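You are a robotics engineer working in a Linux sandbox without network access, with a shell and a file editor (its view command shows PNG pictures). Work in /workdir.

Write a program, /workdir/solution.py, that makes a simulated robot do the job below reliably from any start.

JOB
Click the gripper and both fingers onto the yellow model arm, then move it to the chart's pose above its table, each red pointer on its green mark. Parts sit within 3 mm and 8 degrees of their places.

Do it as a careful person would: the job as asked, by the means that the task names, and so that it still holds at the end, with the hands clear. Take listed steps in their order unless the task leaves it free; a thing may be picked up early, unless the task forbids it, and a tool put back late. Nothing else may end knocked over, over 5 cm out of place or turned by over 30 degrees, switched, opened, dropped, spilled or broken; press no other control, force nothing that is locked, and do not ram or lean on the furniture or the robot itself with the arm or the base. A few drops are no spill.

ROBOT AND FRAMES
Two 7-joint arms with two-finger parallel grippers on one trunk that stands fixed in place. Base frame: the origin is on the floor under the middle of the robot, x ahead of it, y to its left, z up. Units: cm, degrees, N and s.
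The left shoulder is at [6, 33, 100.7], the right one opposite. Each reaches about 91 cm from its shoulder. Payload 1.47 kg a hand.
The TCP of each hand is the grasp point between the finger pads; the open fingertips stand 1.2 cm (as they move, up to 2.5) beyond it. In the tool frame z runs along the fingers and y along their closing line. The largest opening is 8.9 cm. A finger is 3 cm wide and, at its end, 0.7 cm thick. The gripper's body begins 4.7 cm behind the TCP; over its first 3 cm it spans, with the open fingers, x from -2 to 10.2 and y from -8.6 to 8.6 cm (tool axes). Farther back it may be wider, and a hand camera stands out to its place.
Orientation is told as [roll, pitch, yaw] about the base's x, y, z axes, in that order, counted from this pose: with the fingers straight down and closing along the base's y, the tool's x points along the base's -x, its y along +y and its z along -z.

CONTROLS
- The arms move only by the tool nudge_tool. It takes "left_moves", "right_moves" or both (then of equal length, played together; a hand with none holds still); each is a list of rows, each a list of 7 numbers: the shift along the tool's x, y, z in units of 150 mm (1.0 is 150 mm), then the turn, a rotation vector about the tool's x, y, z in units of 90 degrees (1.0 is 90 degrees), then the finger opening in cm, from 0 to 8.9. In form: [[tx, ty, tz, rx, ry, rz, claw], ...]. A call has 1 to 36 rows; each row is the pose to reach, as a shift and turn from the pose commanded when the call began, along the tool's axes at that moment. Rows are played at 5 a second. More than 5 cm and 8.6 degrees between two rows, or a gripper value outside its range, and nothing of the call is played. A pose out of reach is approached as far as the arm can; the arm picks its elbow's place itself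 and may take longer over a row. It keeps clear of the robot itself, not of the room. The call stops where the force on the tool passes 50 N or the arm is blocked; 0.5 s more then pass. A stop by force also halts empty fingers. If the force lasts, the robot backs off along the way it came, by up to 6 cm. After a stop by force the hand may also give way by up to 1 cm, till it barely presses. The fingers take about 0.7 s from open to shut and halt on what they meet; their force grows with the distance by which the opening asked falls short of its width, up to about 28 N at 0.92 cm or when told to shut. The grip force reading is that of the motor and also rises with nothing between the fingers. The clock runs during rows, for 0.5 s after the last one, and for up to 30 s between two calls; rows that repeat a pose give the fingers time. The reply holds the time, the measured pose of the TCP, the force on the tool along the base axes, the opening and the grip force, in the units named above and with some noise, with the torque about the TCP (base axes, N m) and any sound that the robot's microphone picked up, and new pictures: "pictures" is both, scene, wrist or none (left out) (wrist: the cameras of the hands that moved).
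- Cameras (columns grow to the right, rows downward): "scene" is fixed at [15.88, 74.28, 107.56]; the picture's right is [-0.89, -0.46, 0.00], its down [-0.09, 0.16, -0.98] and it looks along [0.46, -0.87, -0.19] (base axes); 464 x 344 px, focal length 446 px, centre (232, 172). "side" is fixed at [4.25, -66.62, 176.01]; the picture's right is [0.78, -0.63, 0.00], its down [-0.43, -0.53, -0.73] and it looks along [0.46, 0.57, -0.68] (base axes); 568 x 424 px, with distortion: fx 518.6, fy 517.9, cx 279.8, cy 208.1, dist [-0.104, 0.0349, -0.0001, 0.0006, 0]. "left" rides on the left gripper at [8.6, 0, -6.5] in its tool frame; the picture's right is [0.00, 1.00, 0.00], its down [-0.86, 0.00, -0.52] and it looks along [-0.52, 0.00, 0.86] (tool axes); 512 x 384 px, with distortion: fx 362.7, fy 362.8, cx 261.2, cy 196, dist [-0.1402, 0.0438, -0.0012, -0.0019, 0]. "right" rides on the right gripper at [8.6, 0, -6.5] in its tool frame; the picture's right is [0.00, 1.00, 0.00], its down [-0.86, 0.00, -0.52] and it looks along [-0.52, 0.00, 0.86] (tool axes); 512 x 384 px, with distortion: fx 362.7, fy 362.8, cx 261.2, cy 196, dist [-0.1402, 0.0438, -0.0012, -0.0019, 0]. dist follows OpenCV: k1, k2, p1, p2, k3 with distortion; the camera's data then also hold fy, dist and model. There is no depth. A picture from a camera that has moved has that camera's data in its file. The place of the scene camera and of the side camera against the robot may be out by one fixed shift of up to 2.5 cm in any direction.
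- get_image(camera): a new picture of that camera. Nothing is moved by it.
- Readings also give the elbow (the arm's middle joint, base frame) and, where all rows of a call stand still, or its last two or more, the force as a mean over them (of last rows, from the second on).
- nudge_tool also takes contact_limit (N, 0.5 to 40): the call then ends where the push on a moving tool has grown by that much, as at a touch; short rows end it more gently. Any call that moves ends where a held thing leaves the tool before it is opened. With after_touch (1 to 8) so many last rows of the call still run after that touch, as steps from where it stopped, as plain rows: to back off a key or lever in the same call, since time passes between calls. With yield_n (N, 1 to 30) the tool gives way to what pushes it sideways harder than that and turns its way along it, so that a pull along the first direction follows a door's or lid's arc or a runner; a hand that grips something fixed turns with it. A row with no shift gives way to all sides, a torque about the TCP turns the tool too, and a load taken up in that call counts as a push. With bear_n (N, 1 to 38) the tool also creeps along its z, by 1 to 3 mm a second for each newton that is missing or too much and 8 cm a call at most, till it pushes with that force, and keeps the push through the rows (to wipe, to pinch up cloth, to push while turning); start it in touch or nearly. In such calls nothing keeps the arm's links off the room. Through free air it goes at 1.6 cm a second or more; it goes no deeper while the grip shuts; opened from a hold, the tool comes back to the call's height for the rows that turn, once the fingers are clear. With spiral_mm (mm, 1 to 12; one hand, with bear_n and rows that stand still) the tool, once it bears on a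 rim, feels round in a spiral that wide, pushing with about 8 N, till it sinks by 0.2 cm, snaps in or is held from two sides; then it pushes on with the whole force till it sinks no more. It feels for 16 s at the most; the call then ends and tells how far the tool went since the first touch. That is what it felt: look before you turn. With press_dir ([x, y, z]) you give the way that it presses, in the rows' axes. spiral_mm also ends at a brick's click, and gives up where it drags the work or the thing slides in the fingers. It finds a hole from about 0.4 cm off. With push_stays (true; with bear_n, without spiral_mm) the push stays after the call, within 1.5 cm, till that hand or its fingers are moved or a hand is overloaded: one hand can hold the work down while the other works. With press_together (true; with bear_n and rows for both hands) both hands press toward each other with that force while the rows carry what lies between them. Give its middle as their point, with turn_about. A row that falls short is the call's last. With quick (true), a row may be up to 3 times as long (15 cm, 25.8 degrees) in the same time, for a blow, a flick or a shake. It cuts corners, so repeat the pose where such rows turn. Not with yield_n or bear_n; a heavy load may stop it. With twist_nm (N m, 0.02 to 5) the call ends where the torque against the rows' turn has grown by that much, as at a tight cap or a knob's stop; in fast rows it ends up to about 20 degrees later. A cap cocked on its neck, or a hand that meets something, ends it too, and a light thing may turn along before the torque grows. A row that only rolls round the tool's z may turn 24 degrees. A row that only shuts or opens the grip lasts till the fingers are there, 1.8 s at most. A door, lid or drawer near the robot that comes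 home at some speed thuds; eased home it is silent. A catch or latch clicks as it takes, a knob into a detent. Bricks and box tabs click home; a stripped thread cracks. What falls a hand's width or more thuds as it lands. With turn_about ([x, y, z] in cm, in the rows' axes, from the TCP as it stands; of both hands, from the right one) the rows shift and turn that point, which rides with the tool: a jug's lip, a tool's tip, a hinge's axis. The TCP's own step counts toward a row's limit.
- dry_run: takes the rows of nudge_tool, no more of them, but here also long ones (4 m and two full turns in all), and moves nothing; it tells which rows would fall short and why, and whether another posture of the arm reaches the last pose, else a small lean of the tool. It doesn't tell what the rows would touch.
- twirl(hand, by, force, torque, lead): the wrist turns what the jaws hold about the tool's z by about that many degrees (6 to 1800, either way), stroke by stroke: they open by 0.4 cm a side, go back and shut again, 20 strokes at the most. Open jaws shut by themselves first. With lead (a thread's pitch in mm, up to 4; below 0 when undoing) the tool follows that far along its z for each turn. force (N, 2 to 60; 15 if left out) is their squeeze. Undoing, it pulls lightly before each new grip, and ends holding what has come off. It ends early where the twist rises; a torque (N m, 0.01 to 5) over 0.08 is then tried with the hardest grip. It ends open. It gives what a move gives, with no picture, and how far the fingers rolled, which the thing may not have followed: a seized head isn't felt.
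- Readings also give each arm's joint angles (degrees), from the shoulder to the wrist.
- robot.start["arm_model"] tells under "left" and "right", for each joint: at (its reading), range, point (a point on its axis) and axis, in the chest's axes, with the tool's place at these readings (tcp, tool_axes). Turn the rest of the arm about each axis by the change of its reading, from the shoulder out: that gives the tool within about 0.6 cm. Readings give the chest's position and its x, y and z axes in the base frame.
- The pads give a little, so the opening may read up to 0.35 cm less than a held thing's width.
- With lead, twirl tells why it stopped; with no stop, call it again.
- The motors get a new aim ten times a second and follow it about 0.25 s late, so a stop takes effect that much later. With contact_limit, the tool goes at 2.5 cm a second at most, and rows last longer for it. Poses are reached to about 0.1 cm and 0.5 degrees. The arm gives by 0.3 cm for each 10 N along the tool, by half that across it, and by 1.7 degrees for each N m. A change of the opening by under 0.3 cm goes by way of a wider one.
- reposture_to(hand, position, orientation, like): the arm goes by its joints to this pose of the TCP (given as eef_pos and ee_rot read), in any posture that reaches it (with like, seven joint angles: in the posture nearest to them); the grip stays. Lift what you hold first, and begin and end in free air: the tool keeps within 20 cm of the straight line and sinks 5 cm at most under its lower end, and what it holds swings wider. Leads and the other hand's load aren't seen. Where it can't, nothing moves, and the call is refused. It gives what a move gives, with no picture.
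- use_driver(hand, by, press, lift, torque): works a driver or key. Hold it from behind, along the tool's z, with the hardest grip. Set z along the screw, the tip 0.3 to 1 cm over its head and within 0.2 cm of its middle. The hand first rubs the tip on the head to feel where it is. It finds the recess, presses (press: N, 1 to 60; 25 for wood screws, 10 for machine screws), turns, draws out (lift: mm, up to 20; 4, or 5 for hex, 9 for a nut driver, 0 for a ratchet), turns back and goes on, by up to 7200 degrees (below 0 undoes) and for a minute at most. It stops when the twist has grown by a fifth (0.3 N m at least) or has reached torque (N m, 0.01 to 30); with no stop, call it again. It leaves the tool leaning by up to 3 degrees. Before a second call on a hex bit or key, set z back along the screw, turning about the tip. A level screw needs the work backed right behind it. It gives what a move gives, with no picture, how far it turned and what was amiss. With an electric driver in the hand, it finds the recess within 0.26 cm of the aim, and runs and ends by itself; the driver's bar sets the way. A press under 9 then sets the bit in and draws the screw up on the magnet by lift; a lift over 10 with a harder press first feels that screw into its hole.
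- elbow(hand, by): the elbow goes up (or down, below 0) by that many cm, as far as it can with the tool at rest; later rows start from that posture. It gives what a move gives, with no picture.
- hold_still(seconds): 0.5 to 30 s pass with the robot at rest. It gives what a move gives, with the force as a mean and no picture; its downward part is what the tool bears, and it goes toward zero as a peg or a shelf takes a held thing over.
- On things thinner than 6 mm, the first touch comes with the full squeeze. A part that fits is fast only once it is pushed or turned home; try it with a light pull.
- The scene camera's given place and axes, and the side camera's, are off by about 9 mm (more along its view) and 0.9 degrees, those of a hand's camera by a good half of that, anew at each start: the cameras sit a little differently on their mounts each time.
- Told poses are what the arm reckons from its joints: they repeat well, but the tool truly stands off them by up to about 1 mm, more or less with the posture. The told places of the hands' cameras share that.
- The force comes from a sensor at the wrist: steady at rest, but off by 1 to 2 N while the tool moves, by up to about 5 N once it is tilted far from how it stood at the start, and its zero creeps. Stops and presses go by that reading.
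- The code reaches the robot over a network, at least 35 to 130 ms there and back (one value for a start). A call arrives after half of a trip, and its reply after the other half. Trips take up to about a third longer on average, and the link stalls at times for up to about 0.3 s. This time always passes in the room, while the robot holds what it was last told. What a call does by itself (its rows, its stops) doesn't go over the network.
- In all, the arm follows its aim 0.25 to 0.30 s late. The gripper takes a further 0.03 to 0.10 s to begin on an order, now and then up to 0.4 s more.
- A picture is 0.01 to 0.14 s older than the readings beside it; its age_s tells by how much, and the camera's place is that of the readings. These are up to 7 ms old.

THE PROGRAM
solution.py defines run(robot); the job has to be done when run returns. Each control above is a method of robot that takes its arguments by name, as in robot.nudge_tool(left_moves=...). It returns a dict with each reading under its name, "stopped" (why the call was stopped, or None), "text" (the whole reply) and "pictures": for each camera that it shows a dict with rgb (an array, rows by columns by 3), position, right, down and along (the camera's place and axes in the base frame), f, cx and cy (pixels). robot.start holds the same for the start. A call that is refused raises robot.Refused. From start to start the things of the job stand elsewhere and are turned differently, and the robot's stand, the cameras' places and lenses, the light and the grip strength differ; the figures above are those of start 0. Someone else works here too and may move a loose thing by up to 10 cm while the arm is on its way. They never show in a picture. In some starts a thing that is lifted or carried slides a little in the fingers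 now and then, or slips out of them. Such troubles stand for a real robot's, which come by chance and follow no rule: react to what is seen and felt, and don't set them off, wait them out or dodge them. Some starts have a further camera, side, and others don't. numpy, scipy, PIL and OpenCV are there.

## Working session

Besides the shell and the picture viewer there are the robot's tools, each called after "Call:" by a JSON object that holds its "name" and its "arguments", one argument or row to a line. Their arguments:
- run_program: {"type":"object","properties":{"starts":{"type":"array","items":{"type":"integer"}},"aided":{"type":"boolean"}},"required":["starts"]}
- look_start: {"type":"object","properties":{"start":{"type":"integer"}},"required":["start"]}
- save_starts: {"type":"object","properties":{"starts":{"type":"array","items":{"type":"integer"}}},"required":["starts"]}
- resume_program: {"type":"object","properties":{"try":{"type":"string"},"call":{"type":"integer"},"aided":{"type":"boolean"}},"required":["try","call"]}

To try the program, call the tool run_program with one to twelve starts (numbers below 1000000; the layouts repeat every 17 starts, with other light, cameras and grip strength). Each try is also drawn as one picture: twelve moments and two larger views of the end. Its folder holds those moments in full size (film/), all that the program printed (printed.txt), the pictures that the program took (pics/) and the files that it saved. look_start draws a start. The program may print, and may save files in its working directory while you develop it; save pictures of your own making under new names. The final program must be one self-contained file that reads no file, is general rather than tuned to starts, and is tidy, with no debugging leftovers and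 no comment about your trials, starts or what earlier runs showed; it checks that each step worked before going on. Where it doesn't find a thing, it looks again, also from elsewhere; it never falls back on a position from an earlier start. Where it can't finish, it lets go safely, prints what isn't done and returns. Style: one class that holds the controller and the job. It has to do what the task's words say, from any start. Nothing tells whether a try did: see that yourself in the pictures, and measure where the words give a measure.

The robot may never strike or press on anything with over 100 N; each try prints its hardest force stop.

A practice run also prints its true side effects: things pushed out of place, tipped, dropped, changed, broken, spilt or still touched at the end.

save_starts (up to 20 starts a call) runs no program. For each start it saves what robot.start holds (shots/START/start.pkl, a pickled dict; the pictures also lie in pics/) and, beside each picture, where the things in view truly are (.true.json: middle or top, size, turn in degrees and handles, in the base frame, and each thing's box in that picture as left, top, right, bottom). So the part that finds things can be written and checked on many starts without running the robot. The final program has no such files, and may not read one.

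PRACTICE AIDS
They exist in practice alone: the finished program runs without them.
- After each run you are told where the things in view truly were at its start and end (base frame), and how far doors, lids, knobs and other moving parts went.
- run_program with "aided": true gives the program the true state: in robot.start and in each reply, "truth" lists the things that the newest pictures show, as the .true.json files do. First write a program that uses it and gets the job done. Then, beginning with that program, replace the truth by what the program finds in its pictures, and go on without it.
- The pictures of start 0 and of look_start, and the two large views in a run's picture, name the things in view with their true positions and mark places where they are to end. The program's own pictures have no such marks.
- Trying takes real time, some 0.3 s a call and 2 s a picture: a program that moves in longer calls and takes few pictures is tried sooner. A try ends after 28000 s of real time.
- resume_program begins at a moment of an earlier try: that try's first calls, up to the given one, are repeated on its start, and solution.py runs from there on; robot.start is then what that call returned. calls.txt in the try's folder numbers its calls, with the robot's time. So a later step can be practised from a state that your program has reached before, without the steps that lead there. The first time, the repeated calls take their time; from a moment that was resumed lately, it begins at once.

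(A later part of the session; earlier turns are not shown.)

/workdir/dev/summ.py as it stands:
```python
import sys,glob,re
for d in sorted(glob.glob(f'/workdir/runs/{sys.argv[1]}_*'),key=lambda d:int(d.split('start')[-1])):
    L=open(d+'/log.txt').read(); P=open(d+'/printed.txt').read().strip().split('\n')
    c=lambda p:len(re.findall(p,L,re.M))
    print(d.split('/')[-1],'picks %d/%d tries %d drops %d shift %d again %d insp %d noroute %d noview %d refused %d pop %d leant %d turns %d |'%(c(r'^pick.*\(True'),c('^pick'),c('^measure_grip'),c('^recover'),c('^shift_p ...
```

Call:
{"name": "run_program", "arguments": {
  "starts": [0,1,2,3,4,5,6,7,8,9,10,11],
  "aided": true
}}

```text
start 0: the program ran to its end; ended at 286 s after 185 calls; force stops 0; side effects: none; picture: runs/031_start0/film.png
truly, at the start (base frame, cm): model gripper middle [45.7, -7.4, 75.2], turned -105.0 degrees; model finger middle [75.9, 25.9, 75.9], turned -60.0 degrees; model finger middle [48.7, 8.4, 75.9], turned 123.0 degrees; model forearm middle [64.1, 10.6, 92.2], turned to 120.0 degrees (shut 0.0, open 120.0); model arm flange middle [65.5, 4.7, 98.5], turned to 0.0 degrees (shut -30.0, open 150.0); model arm wrist middle [65.5, 4.7, 96.2], turned to -60.0 degrees (shut -90.0, open 120.0); model arm boom middle [63.1, 8.9, 86.3], turned to -60.0 degrees (shut -60.0, open 60.0); red hose plug middle [46.4, 40.3, 74.7], turned -7.0 degrees; parts block middle [57.7, 20.0, 74.9], turned -90.0 degrees; black hose plug middle [57.2, 41.3, 74.7], turned -7.0 degrees; model arm turret middle [66.8, 5.4, 81.9], turned to 30.0 degrees (shut -120.0, open 120.0); yellow hose plug middle [53.6, 47.8, 74.7], turned -7.0 degrees
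truly, at the end (base frame, cm): model gripper middle [56.5, -9.9, 89.1], turned -30.0 degrees; model finger middle [55.4, -9.3, 86.7], turned 150.0 degrees; model finger middle [57.6, -10.6, 86.7], turned -120.0 degrees
truly, parts that move: model forearm turns from 0 (shut) to 120 (open) degrees: 120 at the start, 60.3 to 120 on the way, 60.4 at the end; model arm flange turns from -30 (shut) to 150 (open) degrees: 0 at the start, -0.4 to 90 on the way, 90 at the end; model arm wrist turns from -90 (shut) to 120 (open) degrees: -60 at the start, -60.4 to 89.3 on the way, 89.3 at the end; model arm boom turns from -60 (shut) to 60 (open) degrees: -60 at the start, -60 to 30.1 on the way, 30.1 at the end; model arm turret turns from -120 (shut) to 120 (open) degrees: 30 at the start, -30 to 30 on the way, -30 at the end
Done: parts mounted, all pointers on their marks.
real 231 s, robot 179 s; calls 185, pics 31

start 1: the program ran to its end; ended at 289 s after 179 calls; force stops 0; side effects: none; picture: runs/031_start1/film.png
truly, at the start (base frame, cm): model gripper middle [29.0, -4.3, 75.2], turned -146.0 degrees; model finger middle [25.6, 8.9, 75.9], turned -30.0 degrees; model finger middle [37.4, 8.9, 76.9], turned 103.0 degrees; model forearm middle [44.1, 25.6, 92.2], turned to 120.0 degrees (shut 0.0, open 120.0); model arm flange middle [45.5, 19.7, 98.5], turned to 0.0 degrees (shut -30.0, open 150.0); model arm wrist middle [45.5, 19.7, 96.2], turned to -60.0 degrees (shut -90.0, open 120.0); model arm boom middle [43.1, 23.9, 86.3], turned to -60.0 degrees (shut -60.0, open 60.0); model arm turret middle [46.8, 20.4, 81.9], turned to 30.0 degrees (shut -120.0, open 120.0); parts block middle [37.7, 35.0, 74.9], turned -90.0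 degrees; black hose plug middle [37.2, 56.3, 74.7], turned -7.0 degrees; model arm chart middle [70.1, -4.8, 87.3], turned -99.0 degrees; red hose plug middle [26.4, 55.3, 74.7], turned -7.0 degrees; green hose plug middle [40.8, 65.8, 74.7], turned -7.0 degrees; yellow hose plug middle [33.6, 62.8, 74.7], turned -7.0 degrees
truly, at the end (base frame, cm): model gripper middle [36.5, 5.1, 89.2], turned -31.0 degrees; model finger middle [35.4, 5.8, 86.8], turned -30.0 degrees; model finger middle [37.7, 4.5, 86.8], turned 149.0 degrees; red hose plug middle [26.4, 55.3, 74.7], turned -7.0 degrees; black hose plug middle [37.2, 56.3, 74.7], turned -7.0 degrees; yellow hose plug middle [33.6, 62.8, 74.7], turned -7.0 degrees; blue hose plug middle [30.0, 66.8, 74.7], turned -7.0 degrees; parts block middle [37.7, 35.0, 74.9], turned -90.0 degrees; green hose plug middle [40.8, 65.8, 74.7], turned -7.0 degrees
truly, parts that move: model forearm turns from 0 (shut) to 120 (open) degrees: 120 at the start, 60.3 to 120 on the way, 60.4 at the end; model arm flange turns from -30 (shut) to 150 (open) degrees: 0 at the start, -0.1 to 90 on the way, 90 at the end; model arm wrist turns from -90 (shut) to 120 (open) degrees: -60 at the start, -60.4 to 89.7 on the way, 89.7 at the end; model arm boom turns from -60 (shut) to 60 (open) degrees: -60 at the start, -60 to 30 on the way, 30 at the end; model arm turret turns from -120 (shut) to 120 (open) degrees: 30 at the start, -30 to 30.1 on the way, -30 at the end
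Done: parts mounted, all pointers on their marks.
real 228 s, robot 185 s; calls 179, pics 26

start 2: the program ran to its end; ended at 237 s after 154 calls; force stops 0; side effects: none; picture: runs/031_start2/film.png
truly, at the start (base frame, cm): model gripper middle [47.1, -7.7, 75.2], turned -74.0 degrees; model finger middle [58.5, -5.4, 76.9], turned -58.0 degrees; model finger middle [48.9, -13.1, 75.9], turned -95.0 degrees; model forearm middle [64.1, 0.6, 92.2], turned to 120.0 degrees (shut 0.0, open 120.0); model arm flange middle [65.5, -5.3, 98.5], turned to 0.0 degrees (shut -30.0, open 150.0); model arm wrist middle [65.5, -5.3, 96.2], turned to -60.0 degrees (shut -90.0, open 120.0); model arm boom middle [63.1, -1.1, 86.3], turned to -60.0 degrees (shut -60.0, open 60.0); parts block middle [57.7, 10.0, 74.9], turned -90.0 degrees; model arm turret middle [66.8, -4.6, 81.9], turned to 30.0 degrees (shut -120.0, open 120.0); red hose plug middle [46.4, 30.3, 74.7], turned -7.0 degrees; black hose plug middle [57.2, 31.3, 74.7], turned -7.0 degrees
truly, at the end (base frame, cm): model gripper middle [56.6, -19.9, 89.1], turned -28.0 degrees; model finger middle [57.7, -20.5, 86.7], turned 62.0 degrees; model finger middle [55.4, -19.3, 86.7], turned 62.0 degrees
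truly, parts that move: model forearm turns from 0 (shut) to 120 (open) degrees: 120 at the start, 60.3 to 120 on the way, 60.3 at the end; model arm flange turns from -30 (shut) to 150 (open) degrees: 0 at the start, 0 to 91.1 on the way, 90 at the end; model arm wrist turns from -90 (shut) to 120 (open) degrees: -60 at the start, -60.6 to 89.5 on the way, 89.5 at the end; model arm boom turns from -60 (shut) to 60 (open) degrees: -60 at the start, -60 to 30.3 on the way, 30.3 at the end; model arm turret turns from -120 (shut) to 120 (open) degrees: 30 at the start, -29.8 to 30 on the way, -29.8 at the end
Done: parts mounted, all pointers on their marks.
real 208 s, robot 158 s; calls 154, pics 26

start 3: the program ran to its end; ended at 273 s after 163 calls; force stops 0; side effects: none; picture: runs/031_start3/film.png
truly, at the start (base frame, cm): model gripper middle [50.4, -16.1, 75.2], turned 95.0 degrees; model finger middle [39.9, -0.8, 75.9], turned 6.0 degrees; model finger middle [54.1, 12.9, 76.9], turned 150.0 degrees; model arm flange middle [55.5, 19.7, 98.5], turned to 0.0 degrees (shut -30.0, open 150.0); model arm wrist middle [55.5, 19.7, 96.2], turned to -60.0 degrees (shut -90.0, open 120.0); model forearm middle [54.1, 25.6, 92.2], turned to 120.0 degrees (shut 0.0, open 120.0); model arm boom middle [53.1, 23.9, 86.3], turned to -60.0 degrees (shut -60.0, open 60.0); model arm turret middle [56.8, 20.4, 81.9], turned to 30.0 degrees (shut -120.0, open 120.0); model arm chart middle [77.5, -7.8, 87.3], turned -76.0 degrees; parts block middle [47.7, 35.0, 74.9], turned -90.0 degrees
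truly, at the end (base frame, cm): model gripper middle [46.5, 5.2, 89.4], turned 149.0 degrees; model finger middle [45.4, 5.9, 87.0], turned 150.0 degrees; model finger middle [47.7, 4.6, 87.0], turned 149.0 degrees; red hose plug middle [36.4, 55.3, 74.7], turned -7.0 degrees; blue hose plug middle [40.0, 66.8, 74.7], turned -7.0 degrees
truly, parts that move: model arm flange turns from -30 (shut) to 150 (open) degrees: 0 at the start, 0 to 90 on the way, 90 at the end; model arm wrist turns from -90 (shut) to 120 (open) degrees: -60 at the start, -60 to 90.5 on the way, 90.5 at the end; model forearm turns from 0 (shut) to 120 (open) degrees: 120 at the start, 59.9 to 120 on the way, 59.9 at the end; model arm boom turns from -60 (shut) to 60 (open) degrees: -60 at the start, -60 to 29.5 on the way, 29.5 at the end; model arm turret turns from -120 (shut) to 120 (open) degrees: 30 at the start, -30.1 to 30.1 on the way, -30.1 at the end
Done: parts mounted, all pointers on their marks.
real 216 s, robot 162 s; calls 163, pics 26

start 4: the program ran to its end; ended at 248 s after 159 calls; force stops 0; side effects: none; picture: runs/031_start4/film.png
truly, at the start (base frame, cm): model gripper middle [51.7, -20.5, 75.2], turned 115.0 degrees; model finger middle [39.9, 4.7, 76.9], turned -179.0 degrees; model finger middle [49.9, 20.1, 75.9], turned 55.0 degrees; model forearm middle [44.1, 15.6, 92.2], turned to 120.0 degrees (shut 0.0, open 120.0); model arm flange middle [45.5, 9.7, 98.5], turned to 0.0 degrees (shut -30.0, open 150.0); model arm wrist middle [45.5, 9.7, 96.2], turned to -60.0 degrees (shut -90.0, open 120.0); model arm boom middle [43.1, 13.9, 86.3], turned to -60.0 degrees (shut -60.0, open 60.0); model arm turret middle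 [46.8, 10.4, 81.9], turned to 30.0 degrees (shut -120.0, open 120.0); parts block middle [37.7, 25.0, 74.9], turned -90.0 degrees; model arm chart middle [69.8, -17.1, 87.3], turned -87.0 degrees; black hose plug middle [37.2, 46.3, 74.7], turned -7.0 degrees; red hose plug middle [26.4, 45.3, 74.7], turned -7.0 degrees; yellow hose plug middle [33.6, 52.8, 74.7], turned -7.0 degrees
truly, at the end (base frame, cm): model gripper middle [36.5, -4.9, 89.1], turned 150.0 degrees; model finger middle [37.6, -5.5, 86.7], turned 60.0 degrees; model finger middle [35.4, -4.2, 86.7], turned -29.0 degrees; red hose plug middle [26.4, 45.3, 74.7], turned -7.0 degrees; blue hose plug middle [30.0, 56.8, 74.7], turned -7.0 degrees; yellow hose plug middle [33.6, 52.8, 74.7], turned -7.0 degrees; black hose plug middle [37.2, 46.3, 74.7], turned -7.0 degrees; green hose plug middle [40.8, 55.8, 74.7], turned -7.0 degrees
truly, parts that move: model forearm turns from 0 (shut) to 120 (open) degrees: 120 at the start, 60.6 to 120 on the way, 60.6 at the end; model arm flange turns from -30 (shut) to 150 (open) degrees: 0 at the start, -0.4 to 90.2 on the way, 90 at the end; model arm wrist turns from -90 (shut) to 120 (open) degrees: -60 at the start, -60.5 to 89.3 on the way, 89.3 at the end; model arm boom turns from -60 (shut) to 60 (open) degrees: -60 at the start, -60 to 30 on the way, 30 at the end; model arm turret turns from -120 (shut) to 120 (open) degrees: 30 at the start, -30.1 to 30 on the way, -30.1 at the end
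Done: parts mounted, all pointers on their marks.
real 206 s, robot 160 s; calls 159, pics 27

start 5: the program ran to its end; ended at 246 s after 163 calls; force stops 0; side effects: none; picture: runs/031_start5/film.png
truly, at the start (base frame, cm): model gripper middle [42.8, -3.5, 75.2], turned -10.0 degrees; model finger middle [43.5, 2.6, 75.9], turned 106.0 degrees; model finger middle [45.3, 17.6, 75.9], turned 139.0 degrees; model forearm middle [59.1, 5.6, 92.2], turned to 120.0 degrees (shut 0.0, open 120.0); model arm flange middle [60.5, -0.3, 98.5], turned to 0.0 degrees (shut -30.0, open 150.0); model arm wrist middle [60.5, -0.3, 96.2], turned to -60.0 degrees (shut -90.0, open 120.0); model arm boom middle [58.1, 3.9, 86.3], turned to -60.0 degrees (shut -60.0, open 60.0); parts block middle [52.7, 15.0, 74.9], turned -90.0 degrees; red hose plug middle [41.4, 35.3, 74.7], turned -7.0 degrees; model arm turret middle [61.8, 0.4, 81.9], turned to 30.0 degrees (shut -120.0, open 120.0); black hose plug middle [52.2, 36.3, 74.7], turned -7.0 degrees; yellow hose plug middle [48.6, 42.8, 74.7], turned -7.0 degrees; blue hose plug middle [45.0, 46.8, 74.7], turned -7.0 degrees
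truly, at the end (base frame, cm): model gripper middle [51.6, -14.9, 89.1], turned -29.0 degrees; model finger middle [52.8, -15.6, 86.8], turned 151.0 degrees; model finger middle [50.5, -14.3, 86.8], turned -30.0 degrees; blue hose plug middle [45.0, 46.8, 74.7], turned -7.0 degrees
truly, parts that move: model forearm turns from 0 (shut) to 120 (open) degrees: 120 at the start, 60.3 to 120 on the way, 60.3 at the end; model arm flange turns from -30 (shut) to 150 (open) degrees: 0 at the start, 0 to 90.1 on the way, 90 at the end; model arm wrist turns from -90 (shut) to 120 (open) degrees: -60 at the start, -60.2 to 89.6 on the way, 89.6 at the end; model arm boom turns from -60 (shut) to 60 (open) degrees: -60 at the start, -60 to 30.1 on the way, 30.1 at the end; model arm turret turns from -120 (shut) to 120 (open) degrees: 30 at the start, -29.7 to 30 on the way, -29.7 at the end
Done: parts mounted, all pointers on their marks.
real 212 s, robot 157 s; calls 163, pics 26

start 6: the program ran to its end; ended at 218 s after 140 calls; force stops 0; side effects: none; picture: runs/031_start6/film.png
truly, at the start (base frame, cm): model gripper middle [35.5, 2.7, 75.2], turned -94.0 degrees; model finger middle [38.0, 9.2, 75.9], turned -27.0 degrees; model finger middle [56.0, -2.5, 76.9], turned 153.0 degrees; model arm flange middle [55.5, 4.7, 98.5], turned to 0.0 degrees (shut -30.0, open 150.0); model arm wrist middle [55.5, 4.7, 96.2], turned to -60.0 degrees (shut -90.0, open 120.0); model forearm middle [54.1, 10.6, 92.2], turned to 120.0 degrees (shut 0.0, open 120.0); model arm boom middle [53.1, 8.9, 86.3], turned to -60.0 degrees (shut -60.0, open 60.0); model arm turret middle [56.8, 5.4, 81.9], turned to 30.0 degrees (shut -120.0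, open 120.0); parts block middle [47.7, 20.0, 74.9], turned -90.0 degrees; red hose plug middle [36.4, 40.3, 74.7], turned -7.0 degrees
truly, at the end (base frame, cm): model gripper middle [46.5, -9.9, 89.1], turned -30.0 degrees; model finger middle [45.4, -9.2, 86.7], turned -120.0 degrees; model finger middle [47.7, -10.5, 86.7], turned 150.0 degrees; blue hose plug middle [40.0, 51.8, 74.7], turned -7.0 degrees; red hose plug middle [36.4, 40.3, 74.7], turned -7.0 degrees; yellow hose plug middle [43.6, 47.8, 74.7], turned -7.0 degrees
truly, parts that move: model arm flange turns from -30 (shut) to 150 (open) degrees: 0 at the start, -0.2 to 90 on the way, 90 at the end; model arm wrist turns from -90 (shut) to 120 (open) degrees: -60 at the start, -60.4 to 89.4 on the way, 89.4 at the end; model forearm turns from 0 (shut) to 120 (open) degrees: 120 at the start, 60.6 to 120 on the way, 60.6 at the end; model arm boom turns from -60 (shut) to 60 (open) degrees: -60 at the start, -60 to 30.1 on the way, 30.1 at the end; model arm turret turns from -120 (shut) to 120 (open) degrees: 30 at the start, -29.9 to 30 on the way, -29.9 at the end
Done: parts mounted, all pointers on their marks.
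real 191 s, robot 138 s; calls 140, pics 26

start 7: the program ran to its end; ended at 253 s after 160 calls; force stops 0; side effects: none; picture: runs/031_start7/film.png
truly, at the start (base frame, cm): model gripper middle [36.4, -31.2, 75.2], turned 81.0 degrees; model finger middle [40.3, 4.9, 75.9], turned -71.0 degrees; model finger middle [37.9, -21.4, 75.9], turned -179.0 degrees; model arm flange middle [55.5, -5.3, 98.5], turned to 0.0 degrees (shut -30.0, open 150.0); model forearm middle [54.1, 0.6, 92.2], turned to 120.0 degrees (shut 0.0, open 120.0); model arm wrist middle [55.5, -5.3, 96.2], turned to -60.0 degrees (shut -90.0, open 120.0); model arm boom middle [53.1, -1.1, 86.3], turned to -60.0 degrees (shut -60.0, open 60.0); model arm turret middle [56.8, -4.6, 81.9], turned to 30.0 degrees (shut -120.0, open 120.0); parts block middle [47.7, 10.0, 74.9], turned -90.0 degrees; red hose plug middle [36.4, 30.3, 74.7], turned -7.0 degrees; black hose plug middle [47.2, 31.3, 74.7], turned -7.0 degrees
truly, at the end (base frame, cm): model gripper middle [46.5, -19.9, 89.2], turned 150.0 degrees; model finger middle [47.7, -20.6, 86.8], turned -30.0 degrees; model finger middle [45.4, -19.2, 86.8], turned 150.0 degrees; blue hose plug middle [40.0, 41.8, 74.7], turned -7.0 degrees; model arm wrist middle [46.6, -19.9, 93.2], turned to 89.5 degrees (shut -90.0, open 120.0)
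truly, parts that move: model arm flange turns from -30 (shut) to 150 (open) degrees: 0 at the start, 0 to 90 on the way, 90 at the end; model forearm turns from 0 (shut) to 120 (open) degrees: 120 at the start, 60.3 to 120 on the way, 60.3 at the end; model arm wrist turns from -90 (shut) to 120 (open) degrees: -60 at the start, -60.1 to 89.5 on the way, 89.5 at the end; model arm boom turns from -60 (shut) to 60 (open) degrees: -60 at the start, -60 to 29.9 on the way, 29.9 at the end; model arm turret turns from -120 (shut) to 120 (open) degrees: 30 at the start, -30 to 30 on the way, -30 at the end
Done: parts mounted, all pointers on their marks.
real 204 s, robot 156 s; calls 160, pics 26

start 8: the program ran to its end; ended at 242 s after 165 calls; force stops 0; side effects: none; picture: runs/031_start8/film.png
truly, at the start (base frame, cm): model gripper middle [48.1, -24.6, 75.2], turned 83.0 degrees; model finger middle [56.1, 3.4, 76.9], turned 36.0 degrees; model finger middle [60.2, 7.4, 76.9], turned 8.0 degrees; model forearm middle [64.1, 15.6, 92.2], turned to 120.0 degrees (shut 0.0, open 120.0); model arm flange middle [65.5, 9.7, 98.5], turned to 0.0 degrees (shut -30.0, open 150.0); model arm wrist middle [65.5, 9.7, 96.2], turned to -60.0 degrees (shut -90.0, open 120.0); model arm boom middle [63.1, 13.9, 86.3], turned to -60.0 degrees (shut -60.0, open 60.0); parts block middle [57.7, 25.0, 74.9], turned -90.0 degrees; model arm turret middle [66.8, 10.4, 81.9], turned to 30.0 degrees (shut -120.0, open 120.0); red hose plug middle [46.4, 45.3, 74.7], turned -7.0 degrees; black hose plug middle [57.2, 46.3, 74.7], turned -7.0 degrees
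truly, at the end (base frame, cm): model gripper middle [56.5, -4.9, 89.1], turned 150.0 degrees; model finger middle [57.7, -5.5, 86.8], turned -120.0 degrees; model finger middle [55.4, -4.2, 86.8], turned -30.0 degrees
truly, parts that move: model forearm turns from 0 (shut) to 120 (open) degrees: 120 at the start, 60.5 to 120 on the way, 60.5 at the end; model arm flange turns from -30 (shut) to 150 (open) degrees: 0 at the start, 0 to 90 on the way, 90 at the end; model arm wrist turns from -90 (shut) to 120 (open) degrees: -60 at the start, -60.2 to 89.5 on the way, 89.5 at the end; model arm boom turns from -60 (shut) to 60 (open) degrees: -60 at the start, -60 to 30 on the way, 30 at the end; model arm turret turns from -120 (shut) to 120 (open) degrees: 30 at the start, -30.1 to 30 on the way, -30 at the end
Done: parts mounted, all pointers on their marks.
real 202 s, robot 162 s; calls 165, pics 26

start 9: the program ran to its end; ended at 253 s after 159 calls; force stops 0; side effects: none; picture: runs/031_start9/film.png
truly, at the start (base frame, cm): model gripper middle [52.9, -41.4, 75.2], turned 10.0 degrees; model finger middle [47.5, 0.2, 75.9], turned -32.0 degrees; model finger middle [42.7, -18.1, 75.9], turned 21.0 degrees; model forearm middle [64.1, 0.6, 92.2], turned to 120.0 degrees (shut 0.0, open 120.0); model arm flange middle [65.5, -5.3, 98.5], turned to 0.0 degrees (shut -30.0, open 150.0); model arm wrist middle [65.5, -5.3, 96.2], turned to -60.0 degrees (shut -90.0, open 120.0); model arm boom middle [63.1, -1.1, 86.3], turned to -60.0 degrees (shut -60.0, open 60.0); parts block middle [57.7, 10.0, 74.9], turned -90.0 degrees; model arm turret middle [66.8, -4.6, 81.9], turned to 30.0 degrees (shut -120.0, open 120.0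); red hose plug middle [46.4, 30.3, 74.7], turned -7.0 degrees; model arm chart middle [83.1, -31.8, 87.3], turned -105.0 degrees
truly, at the end (base frame, cm): model gripper middle [56.6, -19.8, 89.3], turned 150.0 degrees; model finger middle [57.7, -20.5, 87.0], turned -31.0 degrees; model finger middle [55.5, -19.2, 87.0], turned -121.0 degrees
truly, parts that move: model forearm turns from 0 (shut) to 120 (open) degrees: 120 at the start, 60.2 to 120 on the way, 60.2 at the end; model arm flange turns from -30 (shut) to 150 (open) degrees: 0 at the start, 0 to 90.6 on the way, 90 at the end; model arm wrist turns from -90 (shut) to 120 (open) degrees: -60 at the start, -60 to 90.1 on the way, 90.1 at the end; model arm boom turns from -60 (shut) to 60 (open) degrees: -60 at the start, -60 to 29.5 on the way, 29.5 at the end; model arm turret turns from -120 (shut) to 120 (open) degrees: 30 at the start, -29.9 to 30 on the way, -29.9 at the end
Done: parts mounted, all pointers on their marks.
real 203 s, robot 162 s; calls 159, pics 26

start 10: the program ran to its end; ended at 291 s after 185 calls; force stops 0; side effects: none; picture: runs/031_start10/film.png
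truly, at the start (base frame, cm): model gripper middle [67.0, -12.9, 75.2], turned -5.0 degrees; model finger middle [63.4, 18.4, 75.9], turned 60.0 degrees; model finger middle [52.3, 5.7, 76.9], turned 146.0 degrees; blue hose plug middle [45.0, 56.8, 74.7], turned -7.0 degrees; yellow hose plug middle [48.6, 52.8, 74.7], turned -7.0 degrees; red hose plug middle [41.4, 45.3, 74.7], turned -7.0 degrees; green hose plug middle [55.8, 55.8, 74.7], turned -7.0 degrees; black hose plug middle [52.2, 46.3, 74.7], turned -7.0 degrees
truly, at the end (base frame, cm): model gripper middle [51.5, -4.9, 89.0], turned -29.0 degrees; model finger middle [52.7, -5.6, 86.7], turned 151.0 degrees; model finger middle [50.4, -4.3, 86.7], turned 150.0 degrees; red hose plug middle [41.4, 45.3, 74.7], turned -7.0 degrees; blue hose plug middle [45.0, 56.8, 74.7], turned -7.0 degrees
truly, parts that move: model forearm turns from 0 (shut) to 120 (open) degrees: 120 at the start, 60.7 to 120 on the way, 60.7 at the end; model arm flange turns from -30 (shut) to 150 (open) degrees: 0 at the start, -0.1 to 90 on the way, 90 at the end; model arm wrist turns from -90 (shut) to 120 (open) degrees: -60 at the start, -60.1 to 89 on the way, 89 at the end; model arm boom turns from -60 (shut) to 60 (open) degrees: -60 at the start, -60 to 30.1 on the way, 30.1 at the end; model arm turret turns from -120 (shut) to 120 (open) degrees: 30 at the start, -29.9 to 30 on the way, -29.9 at the end
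Done: parts mounted, all pointers on their marks.
real 233 s, robot 193 s; calls 185, pics 27

start 11: the program ran to its end; ended at 269 s after 165 calls; force stops 0; side effects: none; picture: runs/031_start11/film.png
truly, at the start (base frame, cm): model gripper middle [45.2, -36.0, 75.2], turned -58.0 degrees; model finger middle [48.2, -30.6, 75.9], turned -43.0 degrees; model finger middle [67.6, 2.4, 75.9], turned 100.0 degrees; model arm flange middle [65.5, -10.3, 98.5], turned to 0.0 degrees (shut -30.0, open 150.0); model forearm middle [64.1, -4.4, 92.2], turned to 120.0 degrees (shut 0.0, open 120.0); model arm wrist middle [65.5, -10.3, 96.2], turned to -60.0 degrees (shut -90.0, open 120.0); model arm boom middle [63.1, -6.1, 86.3], turned to -60.0 degrees (shut -60.0, open 60.0); model arm turret middle [66.8, -9.6, 81.9], turned to 30.0 degrees (shut -120.0, open 120.0); parts block middle [57.7, 5.0, 74.9], turned -90.0 degrees; red hose plug middle [46.4, 25.3, 74.7], turned -7.0 degrees
truly, at the end (base frame, cm): model gripper middle [56.5, -24.9, 89.4], turned 149.0 degrees; model finger middle [57.7, -25.6, 87.0], turned -31.0 degrees; model finger middle [55.4, -24.2, 87.0], turned 149.0 degrees
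truly, parts that move: model arm flange turns from -30 (shut) to 150 (open) degrees: 0 at the start, -0.1 to 90 on the way, 90 at the end; model forearm turns from 0 (shut) to 120 (open) degrees: 120 at the start, 59.8 to 120 on the way, 59.8 at the end; model arm wrist turns from -90 (shut) to 120 (open) degrees: -60 at the start, -60 to 90.1 on the way, 90 at the end; model arm boom turns from -60 (shut) to 60 (open) degrees: -60 at the start, -60 to 29.8 on the way, 29.8 at the end; model arm turret turns from -120 (shut) to 120 (open) degrees: 30 at the start, -30 to 30 on the way, -30 at the end
Done: parts mounted, all pointers on their marks.
real 214 s, robot 177 s; calls 165, pics 26
```

```bash
cd /workdir; python3 dev/summ.py 031; grep -h -E "NO ROUTE|NO VIEW|REFUSED|leant" runs/031_*/log.txt | cut -c1-220 | head -30
```

```text
031_start0 picks 4/4 tries 3 drops 0 shift 1 again 0 insp 2 noroute 0 noview 0 refused 0 pop 0 leant 0 turns 2 | Done: parts mounted, all pointers on their marks.
031_start1 picks 3/3 tries 3 drops 0 shift 0 again 0 insp 2 noroute 0 noview 0 refused 0 pop 0 leant 0 turns 4 | Done: parts mounted, all pointers on their marks.
031_start2 picks 3/3 tries 3 drops 0 shift 0 again 0 insp 2 noroute 0 noview 0 refused 0 pop 0 leant 0 turns 2 | Done: parts mounted, all pointers on their marks.
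031_start3 picks 3/3 tries 3 drops 0 shift 0 again 0 insp 2 noroute 0 noview 0 refused 0 pop 0 leant 0 turns 2 | Done: parts mounted, all pointers on their marks.
031_start4 picks 3/3 tries 3 drops 0 shift 0 again 0 insp 2 noroute 0 noview 0 refused 0 pop 0 leant 0 turns 2 | Done: parts mounted, all pointers on their marks.
031_start5 picks 3/3 tries 3 drops 0 shift 0 again 0 insp 2 noroute 0 noview 0 refused 4 pop 0 leant 0 turns 2 | Done: parts mounted, all pointers on their marks.
031_start6 picks 3/3 tries 3 drops 0 shift 0 again 0 insp 2 noroute 0 noview 0 refused 0 pop 0 leant 0 turns 2 | Done: parts mounted, all pointers on their marks.
031_start7 picks 3/3 tries 3 drops 0 shift 0 again 0 insp 2 noroute 0 noview 0 refused 0 pop 0 leant 0 turns 2 | Done: parts mounted, all pointers on their marks.
031_start8 picks 3/3 tries 3 drops 0 shift 0 again 0 insp 2 noroute 0 noview 0 refused 1 pop 0 leant 0 turns 2 | Done: parts mounted, all pointers on their marks.
031_start9 picks 3/3 tries 3 drops 0 shift 0 again 0 insp 2 noroute 0 noview 0 refused 1 pop 0 leant 0 turns 2 | Done: parts mounted, all pointers on their marks.
031_start10 picks 3/3 tries 3 drops 0 shift 0 again 0 insp 2 noroute 0 noview 0 refused 0 pop 0 leant 0 turns 2 | Done: parts mounted, all pointers on their marks.
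031_start11 picks 3/3 tries 3 drops 0 shift 0 again 0 insp 2 noroute 0 noview 0 refused 0 pop 0 leant 0 turns 2 | Done: parts mounted, all pointers on their marks.
   [112 reposture_to] REFUSED it found no way there; nothing moved
   [113 reposture_to] REFUSED it found no way there; nothing moved
   [117 reposture_to] REFUSED it found no way there; nothing moved
   [120 reposture_to] REFUSED it found no way there; nothing moved
   [116 reposture_to] REFUSED it found no way there; nothing moved
   [118 reposture_to] REFUSED it found no way there; nothing moved
```

View /workdir/runs/031_start0/film.png

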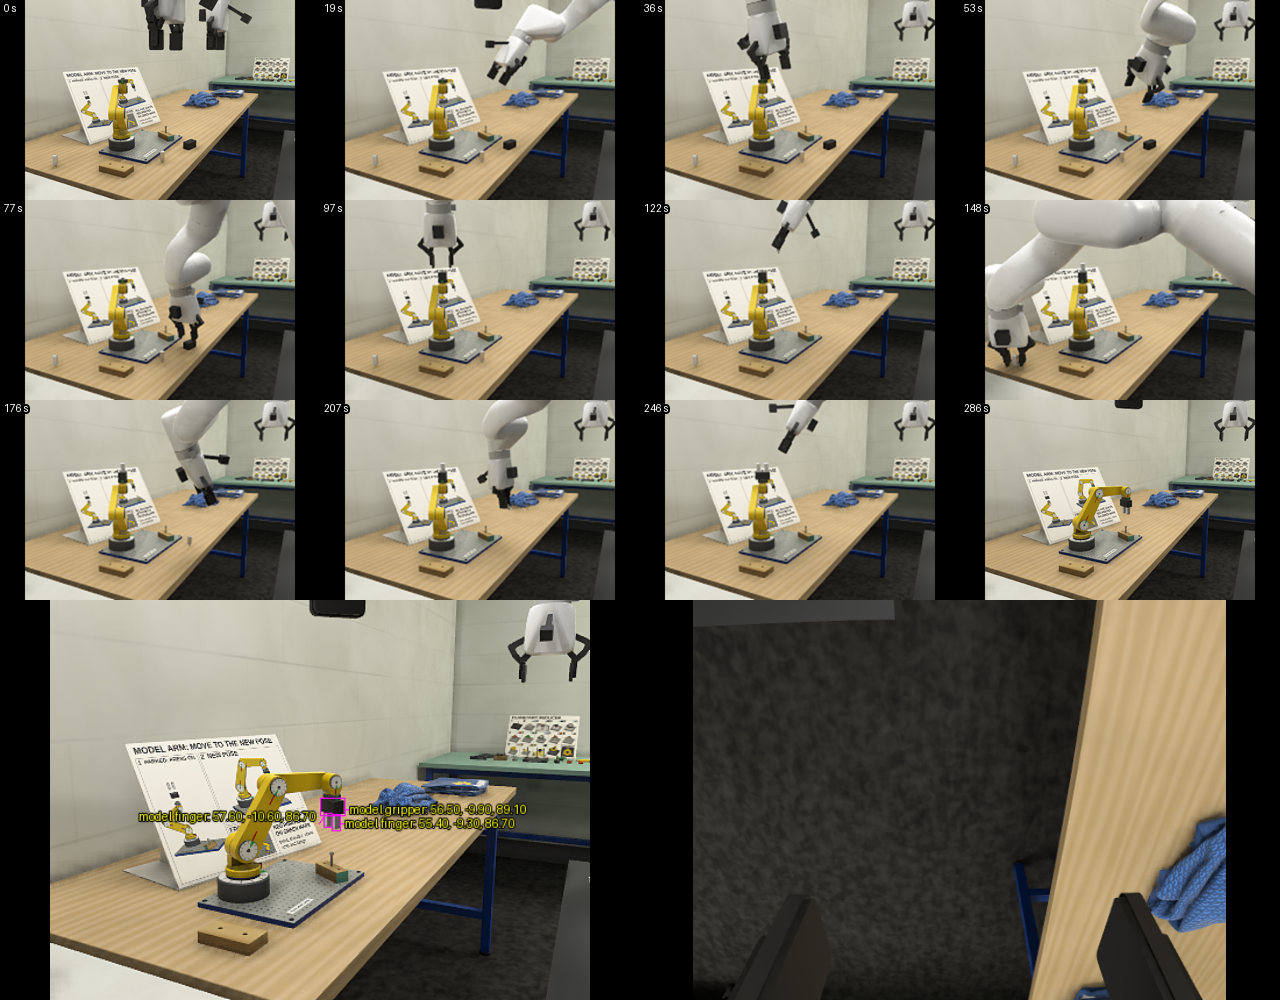

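```bash
cd /workdir/dev; cat src/c_shapes.py src/d_cam.py
```

```text
# ---------------------------------------------------------------------------- the robot's hand

def fingertip(opening):
    """How far the fingertips stand beyond the TCP."""
    return np.sqrt(5.5 ** 2 - (opening / 2 - 0.9) ** 2) - 3.0


def pad_solids(opening):
    return [solid(shift(0, side * (opening / 2 + 0.34), fingertip(opening) - 2), (3.0, 0.68, 4.0)) for side in (-1, 1)]


def hand_solids(opening):
    """The gripper with its camera, in the tool frame."""
    half, tip = opening / 2, fingertip(opening)
    swing = np.arcsin((half - 0.9) / 5.5) + 0.5
    solids = pad_solids(opening) + [
        solid(shift(z=-6.85), (6.0, 10.2, 4.3), 1.2),
        solid(shift(z=-12), (7.5, 10.0, 6.0), 2.5),
        cylinder(shift(z=-19), 4.0, 8.0),
        solid(shift(-4.3, 0, -10), (2.8, 3.2, 3.8)),
        solid(shift(9.2, 0, -8.2) @ turn(Y, -31), (2.7, 2.7, 2.7)),
        solid(shift(5.9, 0, -10.8) @ turn(Y, -33), (5.6, 1.2, 1.2))]
    for side in (-1, 1):
        joint = (0, side * (half + 1.1), tip - 4.3)
        knuckle = (0, side * (3.5 + 4.7 * np.sin(swing)), -9.1 + 4.7 * np.cos(swing))
        solids += [solid(shift(0, side * (half + 0.95), tip - 2.7), (1.7, 0.7, 3.4)),
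                   bar(joint, (0, side * 2.0, -7.6), 1.5, 2.9),
                   bar(joint, (0, side * (half + 2.6), tip - 6.1), 1.7, 1.5),
                   bar((0, side * (half + 2.6), tip - 6.1), knuckle, 1.3, 1.4),
                   bar(knuckle, (0, side * 3.5, -9.1), 1.3, 1.4)]
    return solids


# ---------------------------------------------------------------------------- the teaching kit
# The kit's frame lies on the board's top, on the turret's axis; the arm's joint axes run along its x at turret 0.

PITCH = 1.275
HOLES = (14, 21)
FIRST_HOLE = np.array([-12.98, -19.93, 0.0])
BOARD = solid(shift(-4.7, -7.2, -0.5), (19, 28, 1))
PARKED = np.array([30.0, -60.0, 120.0, -60.0, 0.0])
DETENT = 30.0
SIDEWAYS = turn(Y, 90)


def link_frames(kit, joints):
    """Frames of the turret, boom, forearm, wrist and flange."""
    turret = kit @ turn(Z, joints[0])
    boom = turret @ shift(z=8.5) @ turn(X, joints[1])
    forearm = boom @ shift(z=12) @ turn(X, joints[2])
    wrist = forearm @ shift(z=12) @ turn(X, joints[3])
    flange = wrist @ shift(-1, 0, 3.4) @ turn(Z, joints[4])
    return [turret, boom, forearm, wrist, flange]


FIXTURE = [
    cylinder(shift(z=1.7), 4.3, 3.4),
    solid(turn(Z, -30) @ shift(-1, -18, 1.05), (7.4, 2.8, 2.1)),
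    cylinder(turn(Z, -30) @ shift(-1, -18, 3.8), 0.45, 3.6)]
LINKS = [
    [cylinder(shift(z=4.2), 3.05, 1.4), solid(shift(1.45, 0, 6.5), (2.3, 4.0, 4.0)),
     cylinder(shift(1.45, 0, 8.5) @ SIDEWAYS, 2.3, 2.3)],
    [bar((-1, 0, -0.2), (-1, 0, 11.8), 4.2, 2.4), cylinder(shift(-2.35, 0, 0) @ SIDEWAYS, 1.7, 0.3),
     cylinder(shift(-2.35, 0, 12) @ SIDEWAYS, 1.5, 0.3)],
    [bar((1.35, 0, -0.23), (1.35, 0, 11.77), 3.35, 2.2), cylinder(shift(-2.35, 0, 12) @ SIDEWAYS, 1.2, 0.3)],
    [cylinder(shift(-1, 0, 0) @ SIDEWAYS, 1.5, 2.4), cylinder(shift(-1, 0, 1.7), 1.15, 1.4)],
    [cylinder(shift(z=-0.5), 1.7, 1.0), solid(shift(z=0.35), (0.95, 1.64, 0.7))]]


# Each joint's dial: the link that bears its red pointer, the dial's middle and axis, and the way from there to
# the pointer. The joint's angle grows as the green mark's angle about that axis shrinks.
DIALS = [(0, (0, 0, 3.42), Z, (0, -3.7, 0)), (1, (-2.52, 0, 0), X, (0, 0, 1.25)), (1, (-2.52, 0, 12), -X, (0, 0, -1.1)),
         (3, (-2.52, 0, 0), X, (0, 0, 0.88)), (3, (-1, 0, 2.9), -Z, (-1.72, 0, 0))]


def kit_solids(kit, joints):
    solids = placed(kit, FIXTURE)
    for pose, link in zip(link_frames(kit, joints), LINKS):
        solids += placed(pose, link)
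    return solids


# Each loose thing: its solids, the marks on them, how often it looks the same in a turn about its z, and the ways
# in which it can rest, from the handiest on. A part's origin is the point that comes to lie on its seat.
FINGER_SEATS = [shift(0, side * 1.3, 2.5) for side in (-1, 1)]
GRIPPER = SimpleNamespace(
    name="gripper", solids=[solid(shift(z=1.25), (2.6, 4.8, 2.5), 0.3)],
    marks=[cylinder(seat, 0.34, 0.02) for seat in FINGER_SEATS],
    symmetry=2, rests=[np.eye(4), turn(Y, 90), turn(X, 90), turn(Y, 180)])
FINGER = SimpleNamespace(
    name="finger", solids=[solid(shift(z=1.42), (1.2, 1.2, 2.84)), cylinder(shift(z=-0.34), 0.29, 0.68)],
    marks=[solid(shift(z=2.99), (0.82, 0.82, 0.02)), cylinder(shift(z=-0.79), 0.18, 0.02)],
    symmetry=4, rests=[np.eye(4), turn(X, 90), turn(X, 180)])
FINGER_LENGTHWISE = solid(shift(z=1.1), (1.1, 1.1, 3.8))
STAND = SimpleNamespace(
    name="parts block", solids=[solid(shift(z=0.9), (4.8, 9.0, 1.8))], marks=[], symmetry=2, rests=[np.eye(4)])
PARTS = [(GRIPPER, np.eye(4))] + [(FINGER, seat) for seat in FINGER_SEATS]
# How to try a seat, one way after the other: so far along the pads, so far across them, and how much better
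# a slide in the fingers has to fit the picture to be believed.
FEELING = [(0, 0, 0.2), (0, 0, 0.03)] + [(along, across, 0.13) for along, across in (
    (0.13, 0), (-0.13, 0), (0.06, 0.12), (-0.06, -0.12), (-0.06, 0.12), (0.06, -0.12),
    (0.26, 0), (-0.26, 0), (0.39, 0), (-0.39, 0))]


def drawn(kind, pose):
    return placed(pose, kind.solids + kind.marks)


def middle(kind, pose):
    return apply(pose, kind.solids[0].pose[:3, 3])


def lowest(solids):
    return min(s.pose[2, 3] - np.abs(s.pose[2, :3]) @ s.half for s in solids)


def resting(kind, rest):
    """The thing's pose when it rests that way with its body over the origin."""
    return shift(*-middle(kind, rest)[:2], -lowest(drawn(kind, rest))) @ rest


def grasps(kind, floors, aside=None):
    """Ways to grip the thing with the pads above the floors, which are planes (normal, height) in its frame.

    With aside, the pads are set off from the thing's middle by that much, for a grip at their edge.
    """
    side, depth = (v.ravel() for v in np.meshgrid(aside or np.arange(-1.5, 1.51, 0.1), np.arange(-1.2, 1.51, 0.1)))
    found = []
    for closing in (X, -X, Y, -Y, Z, -Z):
        body = FINGER_LENGTHWISE if kind is FINGER and closing[2] else kind.solids[0]
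        half, centre = body.half, body.pose[:3, 3]
        width = 2 * abs(closing @ half)
        face = (np.indices((9, 9, 9)).reshape(3, -1).T - 4) / 4.5 * half
        face = face[abs(face @ closing) < 1e-6]
        for tilt in range(0, 360, 15):
            approach = turn(closing, tilt)[:3, :3] @ np.roll(abs(closing), 1)
            across = np.cross(closing, approach)
            tips = centre + side[:, None] * across + depth[:, None] * approach
            allowed = depth + abs(approach) @ half < 3.9
            for normal, height in floors:
                dip = 1.5 * abs(normal @ across) + (width / 2 + 0.7) * abs(normal @ closing) + 4 * max(0, normal @ approach)
                allowed &= tips @ normal - dip >= height
            bearing = (np.clip(0.5 + (1.5 - abs(face @ across - side[:, None])) / 0.3, 0, 1)
                       * np.clip(0.5 + (depth[:, None] - face @ approach) / 0.3, 0, 1)).mean(1)
            area = np.where(allowed, bearing * 8 * half.prod() / width, 0)
            best = np.argmax(area - 0.15 * abs(side) - 0.1 * depth)
            if area[best] > (0.55 if aside else 0.85):
                pose = frame(tips[best] - fingertip(width) * approach, np.column_stack([across, closing, approach]))
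                found.append(SimpleNamespace(pose=pose, width=width, cost=max(0.0, 2.6 - area[best])))
    return found


def link_holds(link):
    """Ways to grip the model's forearm (2), the housing of its wrist (3) or the gripper on its flange (4)."""
    if link == 2:
        return [SimpleNamespace(pose=shift(1.35, 0, 7.5) @ turn(X, 90 + lean) @ turn(Z, spin) @ shift(z=0.3 - fingertip(2.2)),
                                width=2.2, cost=abs(lean) / 30) for spin in (-90, 90) for lean in (0, -25, 25)]
    if link == 3:
        return [SimpleNamespace(pose=turn(X, roll) @ SIDEWAYS @ turn(Z, spin) @ turn(Y, lean)
                                @ shift(z=-0.1 - fingertip(3.0) - 1.5 * abs(np.sin(np.radians(lean)))),
                                width=3.0, cost=abs(roll) / 15 + abs(lean) / 10)
                for spin in (0, 180) for roll in (0, -15, 15) for lean in (0, -20, 20)]
    return [SimpleNamespace(pose=hold.pose, width=hold.width, cost=hold.cost + 1 + hold.pose[2, 2])
            for hold in grasps(GRIPPER, [(Z, 0.5)]) if hold.width < 3]


# ---------------------------------------------------------------------------- pictures

def make_view(picture, hand=None, tool=None, opening=None):
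    left, _, right = np.linalg.svd(np.column_stack([picture["right"], picture["down"], picture["along"]]))
    told = frame(picture["position"], left @ right)
    rgb = np.asarray(picture["rgb"], np.float32)
    return SimpleNamespace(
        rgb=rgb, log=np.log(rgb + 8), told=told, pose=told, hand=hand, tool=tool, opening=opening,
        focal=np.array([picture["f"], picture.get("fy", picture["f"])]),
        centre=np.array([picture["cx"], picture["cy"]]), dist=np.array(picture.get("dist", np.zeros(5)), float))


def project(view, points, pose=None):
    """Pixels of the points; those behind or far beside the camera land outside the picture."""
    pose = view.pose if pose is None else pose
    local = (np.asarray(points, float) - pose[:3, 3]) @ pose[:3, :3]
    depth = np.maximum(local[..., 2], 1e-3)
    x, y = np.clip(local[..., 0] / depth, -1.5, 1.5), np.clip(local[..., 1] / depth, -1.5, 1.5)
    k1, k2, p1, p2, k3 = view.dist
    r = x * x + y * y
    gain = 1 + r * (k1 + r * (k2 + r * k3))
    bent = [x * gain + 2 * p1 * x * y + p2 * (r + 2 * x * x), y * gain + p1 * (r + 2 * y * y) + 2 * p2 * x * y]
    return np.stack(bent, -1) * view.focal + view.centre


def in_picture(view, pixels, border=2):
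    height, width = view.rgb.shape[:2]
    return ((pixels >= border) & (pixels <= np.array([width, height]) - 1 - border)).all(-1)


def sample(image, pixels, mode=cv2.INTER_LINEAR):
    """The image's values at a 2-D array of pixel positions."""
    pixels = pixels.astype(np.float32)
    return cv2.remap(image, pixels[..., 0], pixels[..., 1], mode, borderMode=cv2.BORDER_REPLICATE)


def silhouette(view, solids, grow):
    """Mask of the pixels that the solids cover."""
    mask = np.zeros(view.rgb.shape[:2], np.uint8)
    for s in solids:
        points = surface([s], 1.5)
        points = points[apply(inv(view.pose), points)[:, 2] > 1]
        if len(points) > 2:
            cv2.fillConvexPoly(mask, cv2.convexHull(project(view, points).round().astype(np.int32)), 1)
    return cv2.dilate(mask, np.ones((2 * grow + 1,) * 2, np.uint8))


def own_fingers(view):
    solids = hand_solids(view.opening)
    return placed(view.tool, solids[:2] + solids[8:])


def plan_grid(low, high, cell, height):
    """Points of a level grid; its rows run along x and its columns along y."""
    x, y = np.meshgrid(np.arange(low[0], high[0], cell), np.arange(low[1], high[1], cell), indexing="ij")
    return np.stack([x, y, np.full_like(x, height)], -1)


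def from_above(view, grid, covered):
    """The log picture laid onto the grid, and where that is valid."""
    pixels = project(view, grid)
    valid = in_picture(view, pixels) & (sample(covered, pixels, cv2.INTER_NEAREST) == 0)
    return sample(view.log, pixels, cv2.INTER_CUBIC), valid


def blur(image, sigma):
    return cv2.GaussianBlur(image, (0, 0), sigma)


def warmth(log):
    return log[..., 0] - log[..., 2]


# ---------------------------------------------------------------------------- the pegboard

def dark_dots(view, height, low, high, covered):
    """Small round dark spots on the level plane at that height."""
    cell = 0.08
    grid = plan_grid(low, high, cell, height)
    image, valid = from_above(view, grid, covered)
    grey = image.mean(2)
    smooth = blur(grey, 1.7)
    xx, yy, xy = (cv2.Sobel(smooth, cv2.CV_32F, *order) for order in ((2, 0), (0, 2), (1, 1)))
    weaker = (xx + yy) / 2 - np.hypot((xx - yy) / 2, xy)
    depth = blur(grey, 4.0) - smooth
    found = (depth == cv2.dilate(depth, np.ones((9, 9), np.uint8))) & (depth > 0.015) & (weaker > 0.25 * (xx + yy))
    found &= cv2.erode(valid.astype(np.uint8), np.ones((9, 9), np.uint8), borderValue=0) > 0
    rows, columns = np.nonzero(found)
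    spots = grid[rows, columns]
    for axis, (dr, dc) in enumerate(((1, 0), (0, 1))):
        before, at, after = (depth[rows + k * dr, columns + k * dc] for k in (-1, 0, 1))
        spots[:, axis] += cell * (before - after) / (2 * (before - 2 * at + after) - 1e-9)
    return spots


def hole_lattice(spots):
    """The spots that lie on one square lattice of the board's pitch, and their indices in it."""
    if len(spots) < 30:
        return None
    flat = spots[:, :2]
    pairs = cKDTree(flat).query_pairs(1.14 * PITCH, output_type="ndarray")
    steps = (flat[pairs[:, 1]] - flat[pairs[:, 0]]) @ [1, 1j]
    pairs, steps = pairs[abs(steps) > 0.86 * PITCH], steps[abs(steps) > 0.86 * PITCH]
    if len(steps) < 30:
        return None
    fourth = (steps / abs(steps)) ** 4
    heading = max(np.exp(1j * np.linspace(0, 2 * np.pi, 36)), key=lambda h: (abs(fourth - h) < 0.4).sum())
    square = abs(fourth - heading) < 0.5
    step = np.median(abs(steps[square])) * np.exp(1j * np.angle(fourth[square].sum()) / 4)
    links = np.bincount(pairs[square].ravel(), minlength=len(flat))
    support = [links[near].sum() for near in cKDTree(flat).query_ball_point(flat, 2.5 * PITCH)]
    seed = flat[np.argmax(support * (links >= 3))]
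    index = ((flat - seed) @ [1, 1j]) / step
    index = np.c_[index.real, index.imag]
    for radius in (2.5, 4, 6, 9, 13, 26, 26):
        keep = (abs(index - index.round()).max(1) < 0.13) & (np.linalg.norm(index, axis=1) < radius) & (links >= 1)
        if keep.sum() < 8:
            return None
        terms = np.c_[flat - seed, np.ones(len(flat))]
        if radius > 6:
            terms = np.c_[terms, terms[:, :2] ** 2, terms[:, 0] * terms[:, 1]]
        index = terms @ np.linalg.lstsq(terms[keep], index[keep].round(), rcond=None)[0]
    keep = (abs(index - index.round()).max(1) < 0.1) & (links >= 2)
    return (spots[keep], index[keep].round().astype(int)) if keep.sum() >= 30 else None


def hole_points(index):
    return FIRST_HOLE + PITCH * np.c_[index, np.zeros(len(index))]


def fit_level_pose(local, seen):
    """The level pose that carries the local points onto the seen ones."""
    a, b = ((p[:, :2] - p[:, :2].mean(0)) @ [1, 1j] for p in (local, seen))
    pose = turn(Z, np.degrees(np.angle(np.vdot(a, b))))
    pose[:3, 3] = (seen - apply(pose, local)).mean(0)
    return pose


def match_board(view, spots, index, covered):
    """Tries every way to lay the board over the lattice; gives the best one's pose and its score."""
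    rim, outward = outline(BOARD, 1.0)
    rim = apply(BOARD.pose, rim + 0.5 * Z)
    probes = np.r_[rim - 0.45 * outward, rim + 1.5 * outward - Z]
    wanted = np.r_[-np.ones(len(rim)), np.ones(len(rim))]
    grey = np.median(warmth(sample(view.log, project(view, spots)[None])))
    best = (None, -1.0)
    for _ in range(4):
        index = index[:, ::-1] * [-1, 1]
        index = index - index.min(0)
        table = np.zeros(index.max(0) + 2 * np.array(HOLES), np.float32)
        table[tuple((index + HOLES).T)] = 1
        free = distance(hole_points(np.indices(HOLES).reshape(2, -1).T) + 0.2 * Z, FIXTURE).reshape(HOLES) > 0
        votes = cv2.matchTemplate(table, np.where(free, 1, -3).astype(np.float32), cv2.TM_CCORR)
        for place in np.argsort(-votes, axis=None)[:6]:
            local = index + HOLES - np.unravel_index(place, votes.shape)
            on = ((local >= 0) & (local < HOLES)).all(1)
            kit = fit_level_pose(hole_points(local[on]), spots[on])
            points = apply(kit, probes)
            pixels = project(view, points)
            seen = in_picture(view, pixels) & (sample(covered, pixels[None], cv2.INTER_NEAREST)[0] == 0)
            seen &= ~hidden(view.pose[:3, 3], points, kit_solids(kit, PARKED))
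            woody = np.clip((warmth(sample(view.log, pixels[None]))[0] - grey) / 0.15 - 1, -1, 1)
            score = votes.flat[place] / free.sum() * (woody * wanted)[seen].sum() / len(probes)
            if score > best[1]:
                best = (kit, score)
    return best


def board_holes(view, kit, joints):
    """The board's holes that the view shows, as points of the kit and as pixels."""
    covered = silhouette(view, own_fingers(view) + kit_solids(kit, joints), 3)
    corners = apply(kit @ BOARD.pose, outline(BOARD, 2.0)[0])
    lattice = hole_lattice(dark_dots(view, kit[2, 3], corners.min(0) - 1.5, corners.max(0) + 1.5, covered))
    if lattice is None:
        return None
    spots, index = lattice
    local = (apply(inv(kit), spots) - FIRST_HOLE)[:, :2] / PITCH
    index = min(((index @ np.linalg.matrix_power([[0, 1], [-1, 0]], k)) for k in range(4)),
                key=lambda turned: np.var(local - turned, axis=0).sum())
    start = np.median(local - index, axis=0)
    options = [index + start.round().astype(int) + (i, j) for i in (-1, 0, 1) for j in (-1, 0, 1)]
    index = max(options, key=lambda option: ((option >= 0) & (option < HOLES)).all(1).sum()
                - 4 * np.abs(np.median(local - option, axis=0)).max())
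    on = ((index >= 0) & (index < HOLES)).all(1)
    return hole_points(index[on]), project(view, spots[on])


def calibrate(sightings, kit):
    """The kit's pose and each hand camera's offset from its told place, from views of the board's holes."""
    def unpack(v):
        mounts = {hand: small_move(v[4 + 6 * k:10 + 6 * k]) for k, hand in enumerate(HANDS)}
        return kit @ small_move(np.r_[v[:3], 0, 0, v[3]]), mounts

    def errors(v):
        board, mounts = unpack(v)
        out = [v[4:16] / np.tile([0.4] * 3 + [0.5] * 3, 2)]
        for k, (view, points, pixels) in enumerate(sightings):
            wobble = v[16 + 6 * k:22 + 6 * k]
            miss = project(view, apply(board, points), view.told @ small_move(wobble) @ mounts[view.hand]) - pixels
            miss /= np.sqrt(1 + (miss ** 2).sum(1, keepdims=True) / softness ** 2) ** 0.5
            out += [miss.ravel() / 0.25, wobble / ([0.025] * 3 + [0.04] * 3)]
        return np.concatenate(out)

    values = np.zeros(16 + 6 * len(sightings))
    for softness in (20.0, 0.4):
        values = least_squares(errors, values, method="lm", xtol=1e-4, ftol=1e-5).x
    return unpack(values)
```

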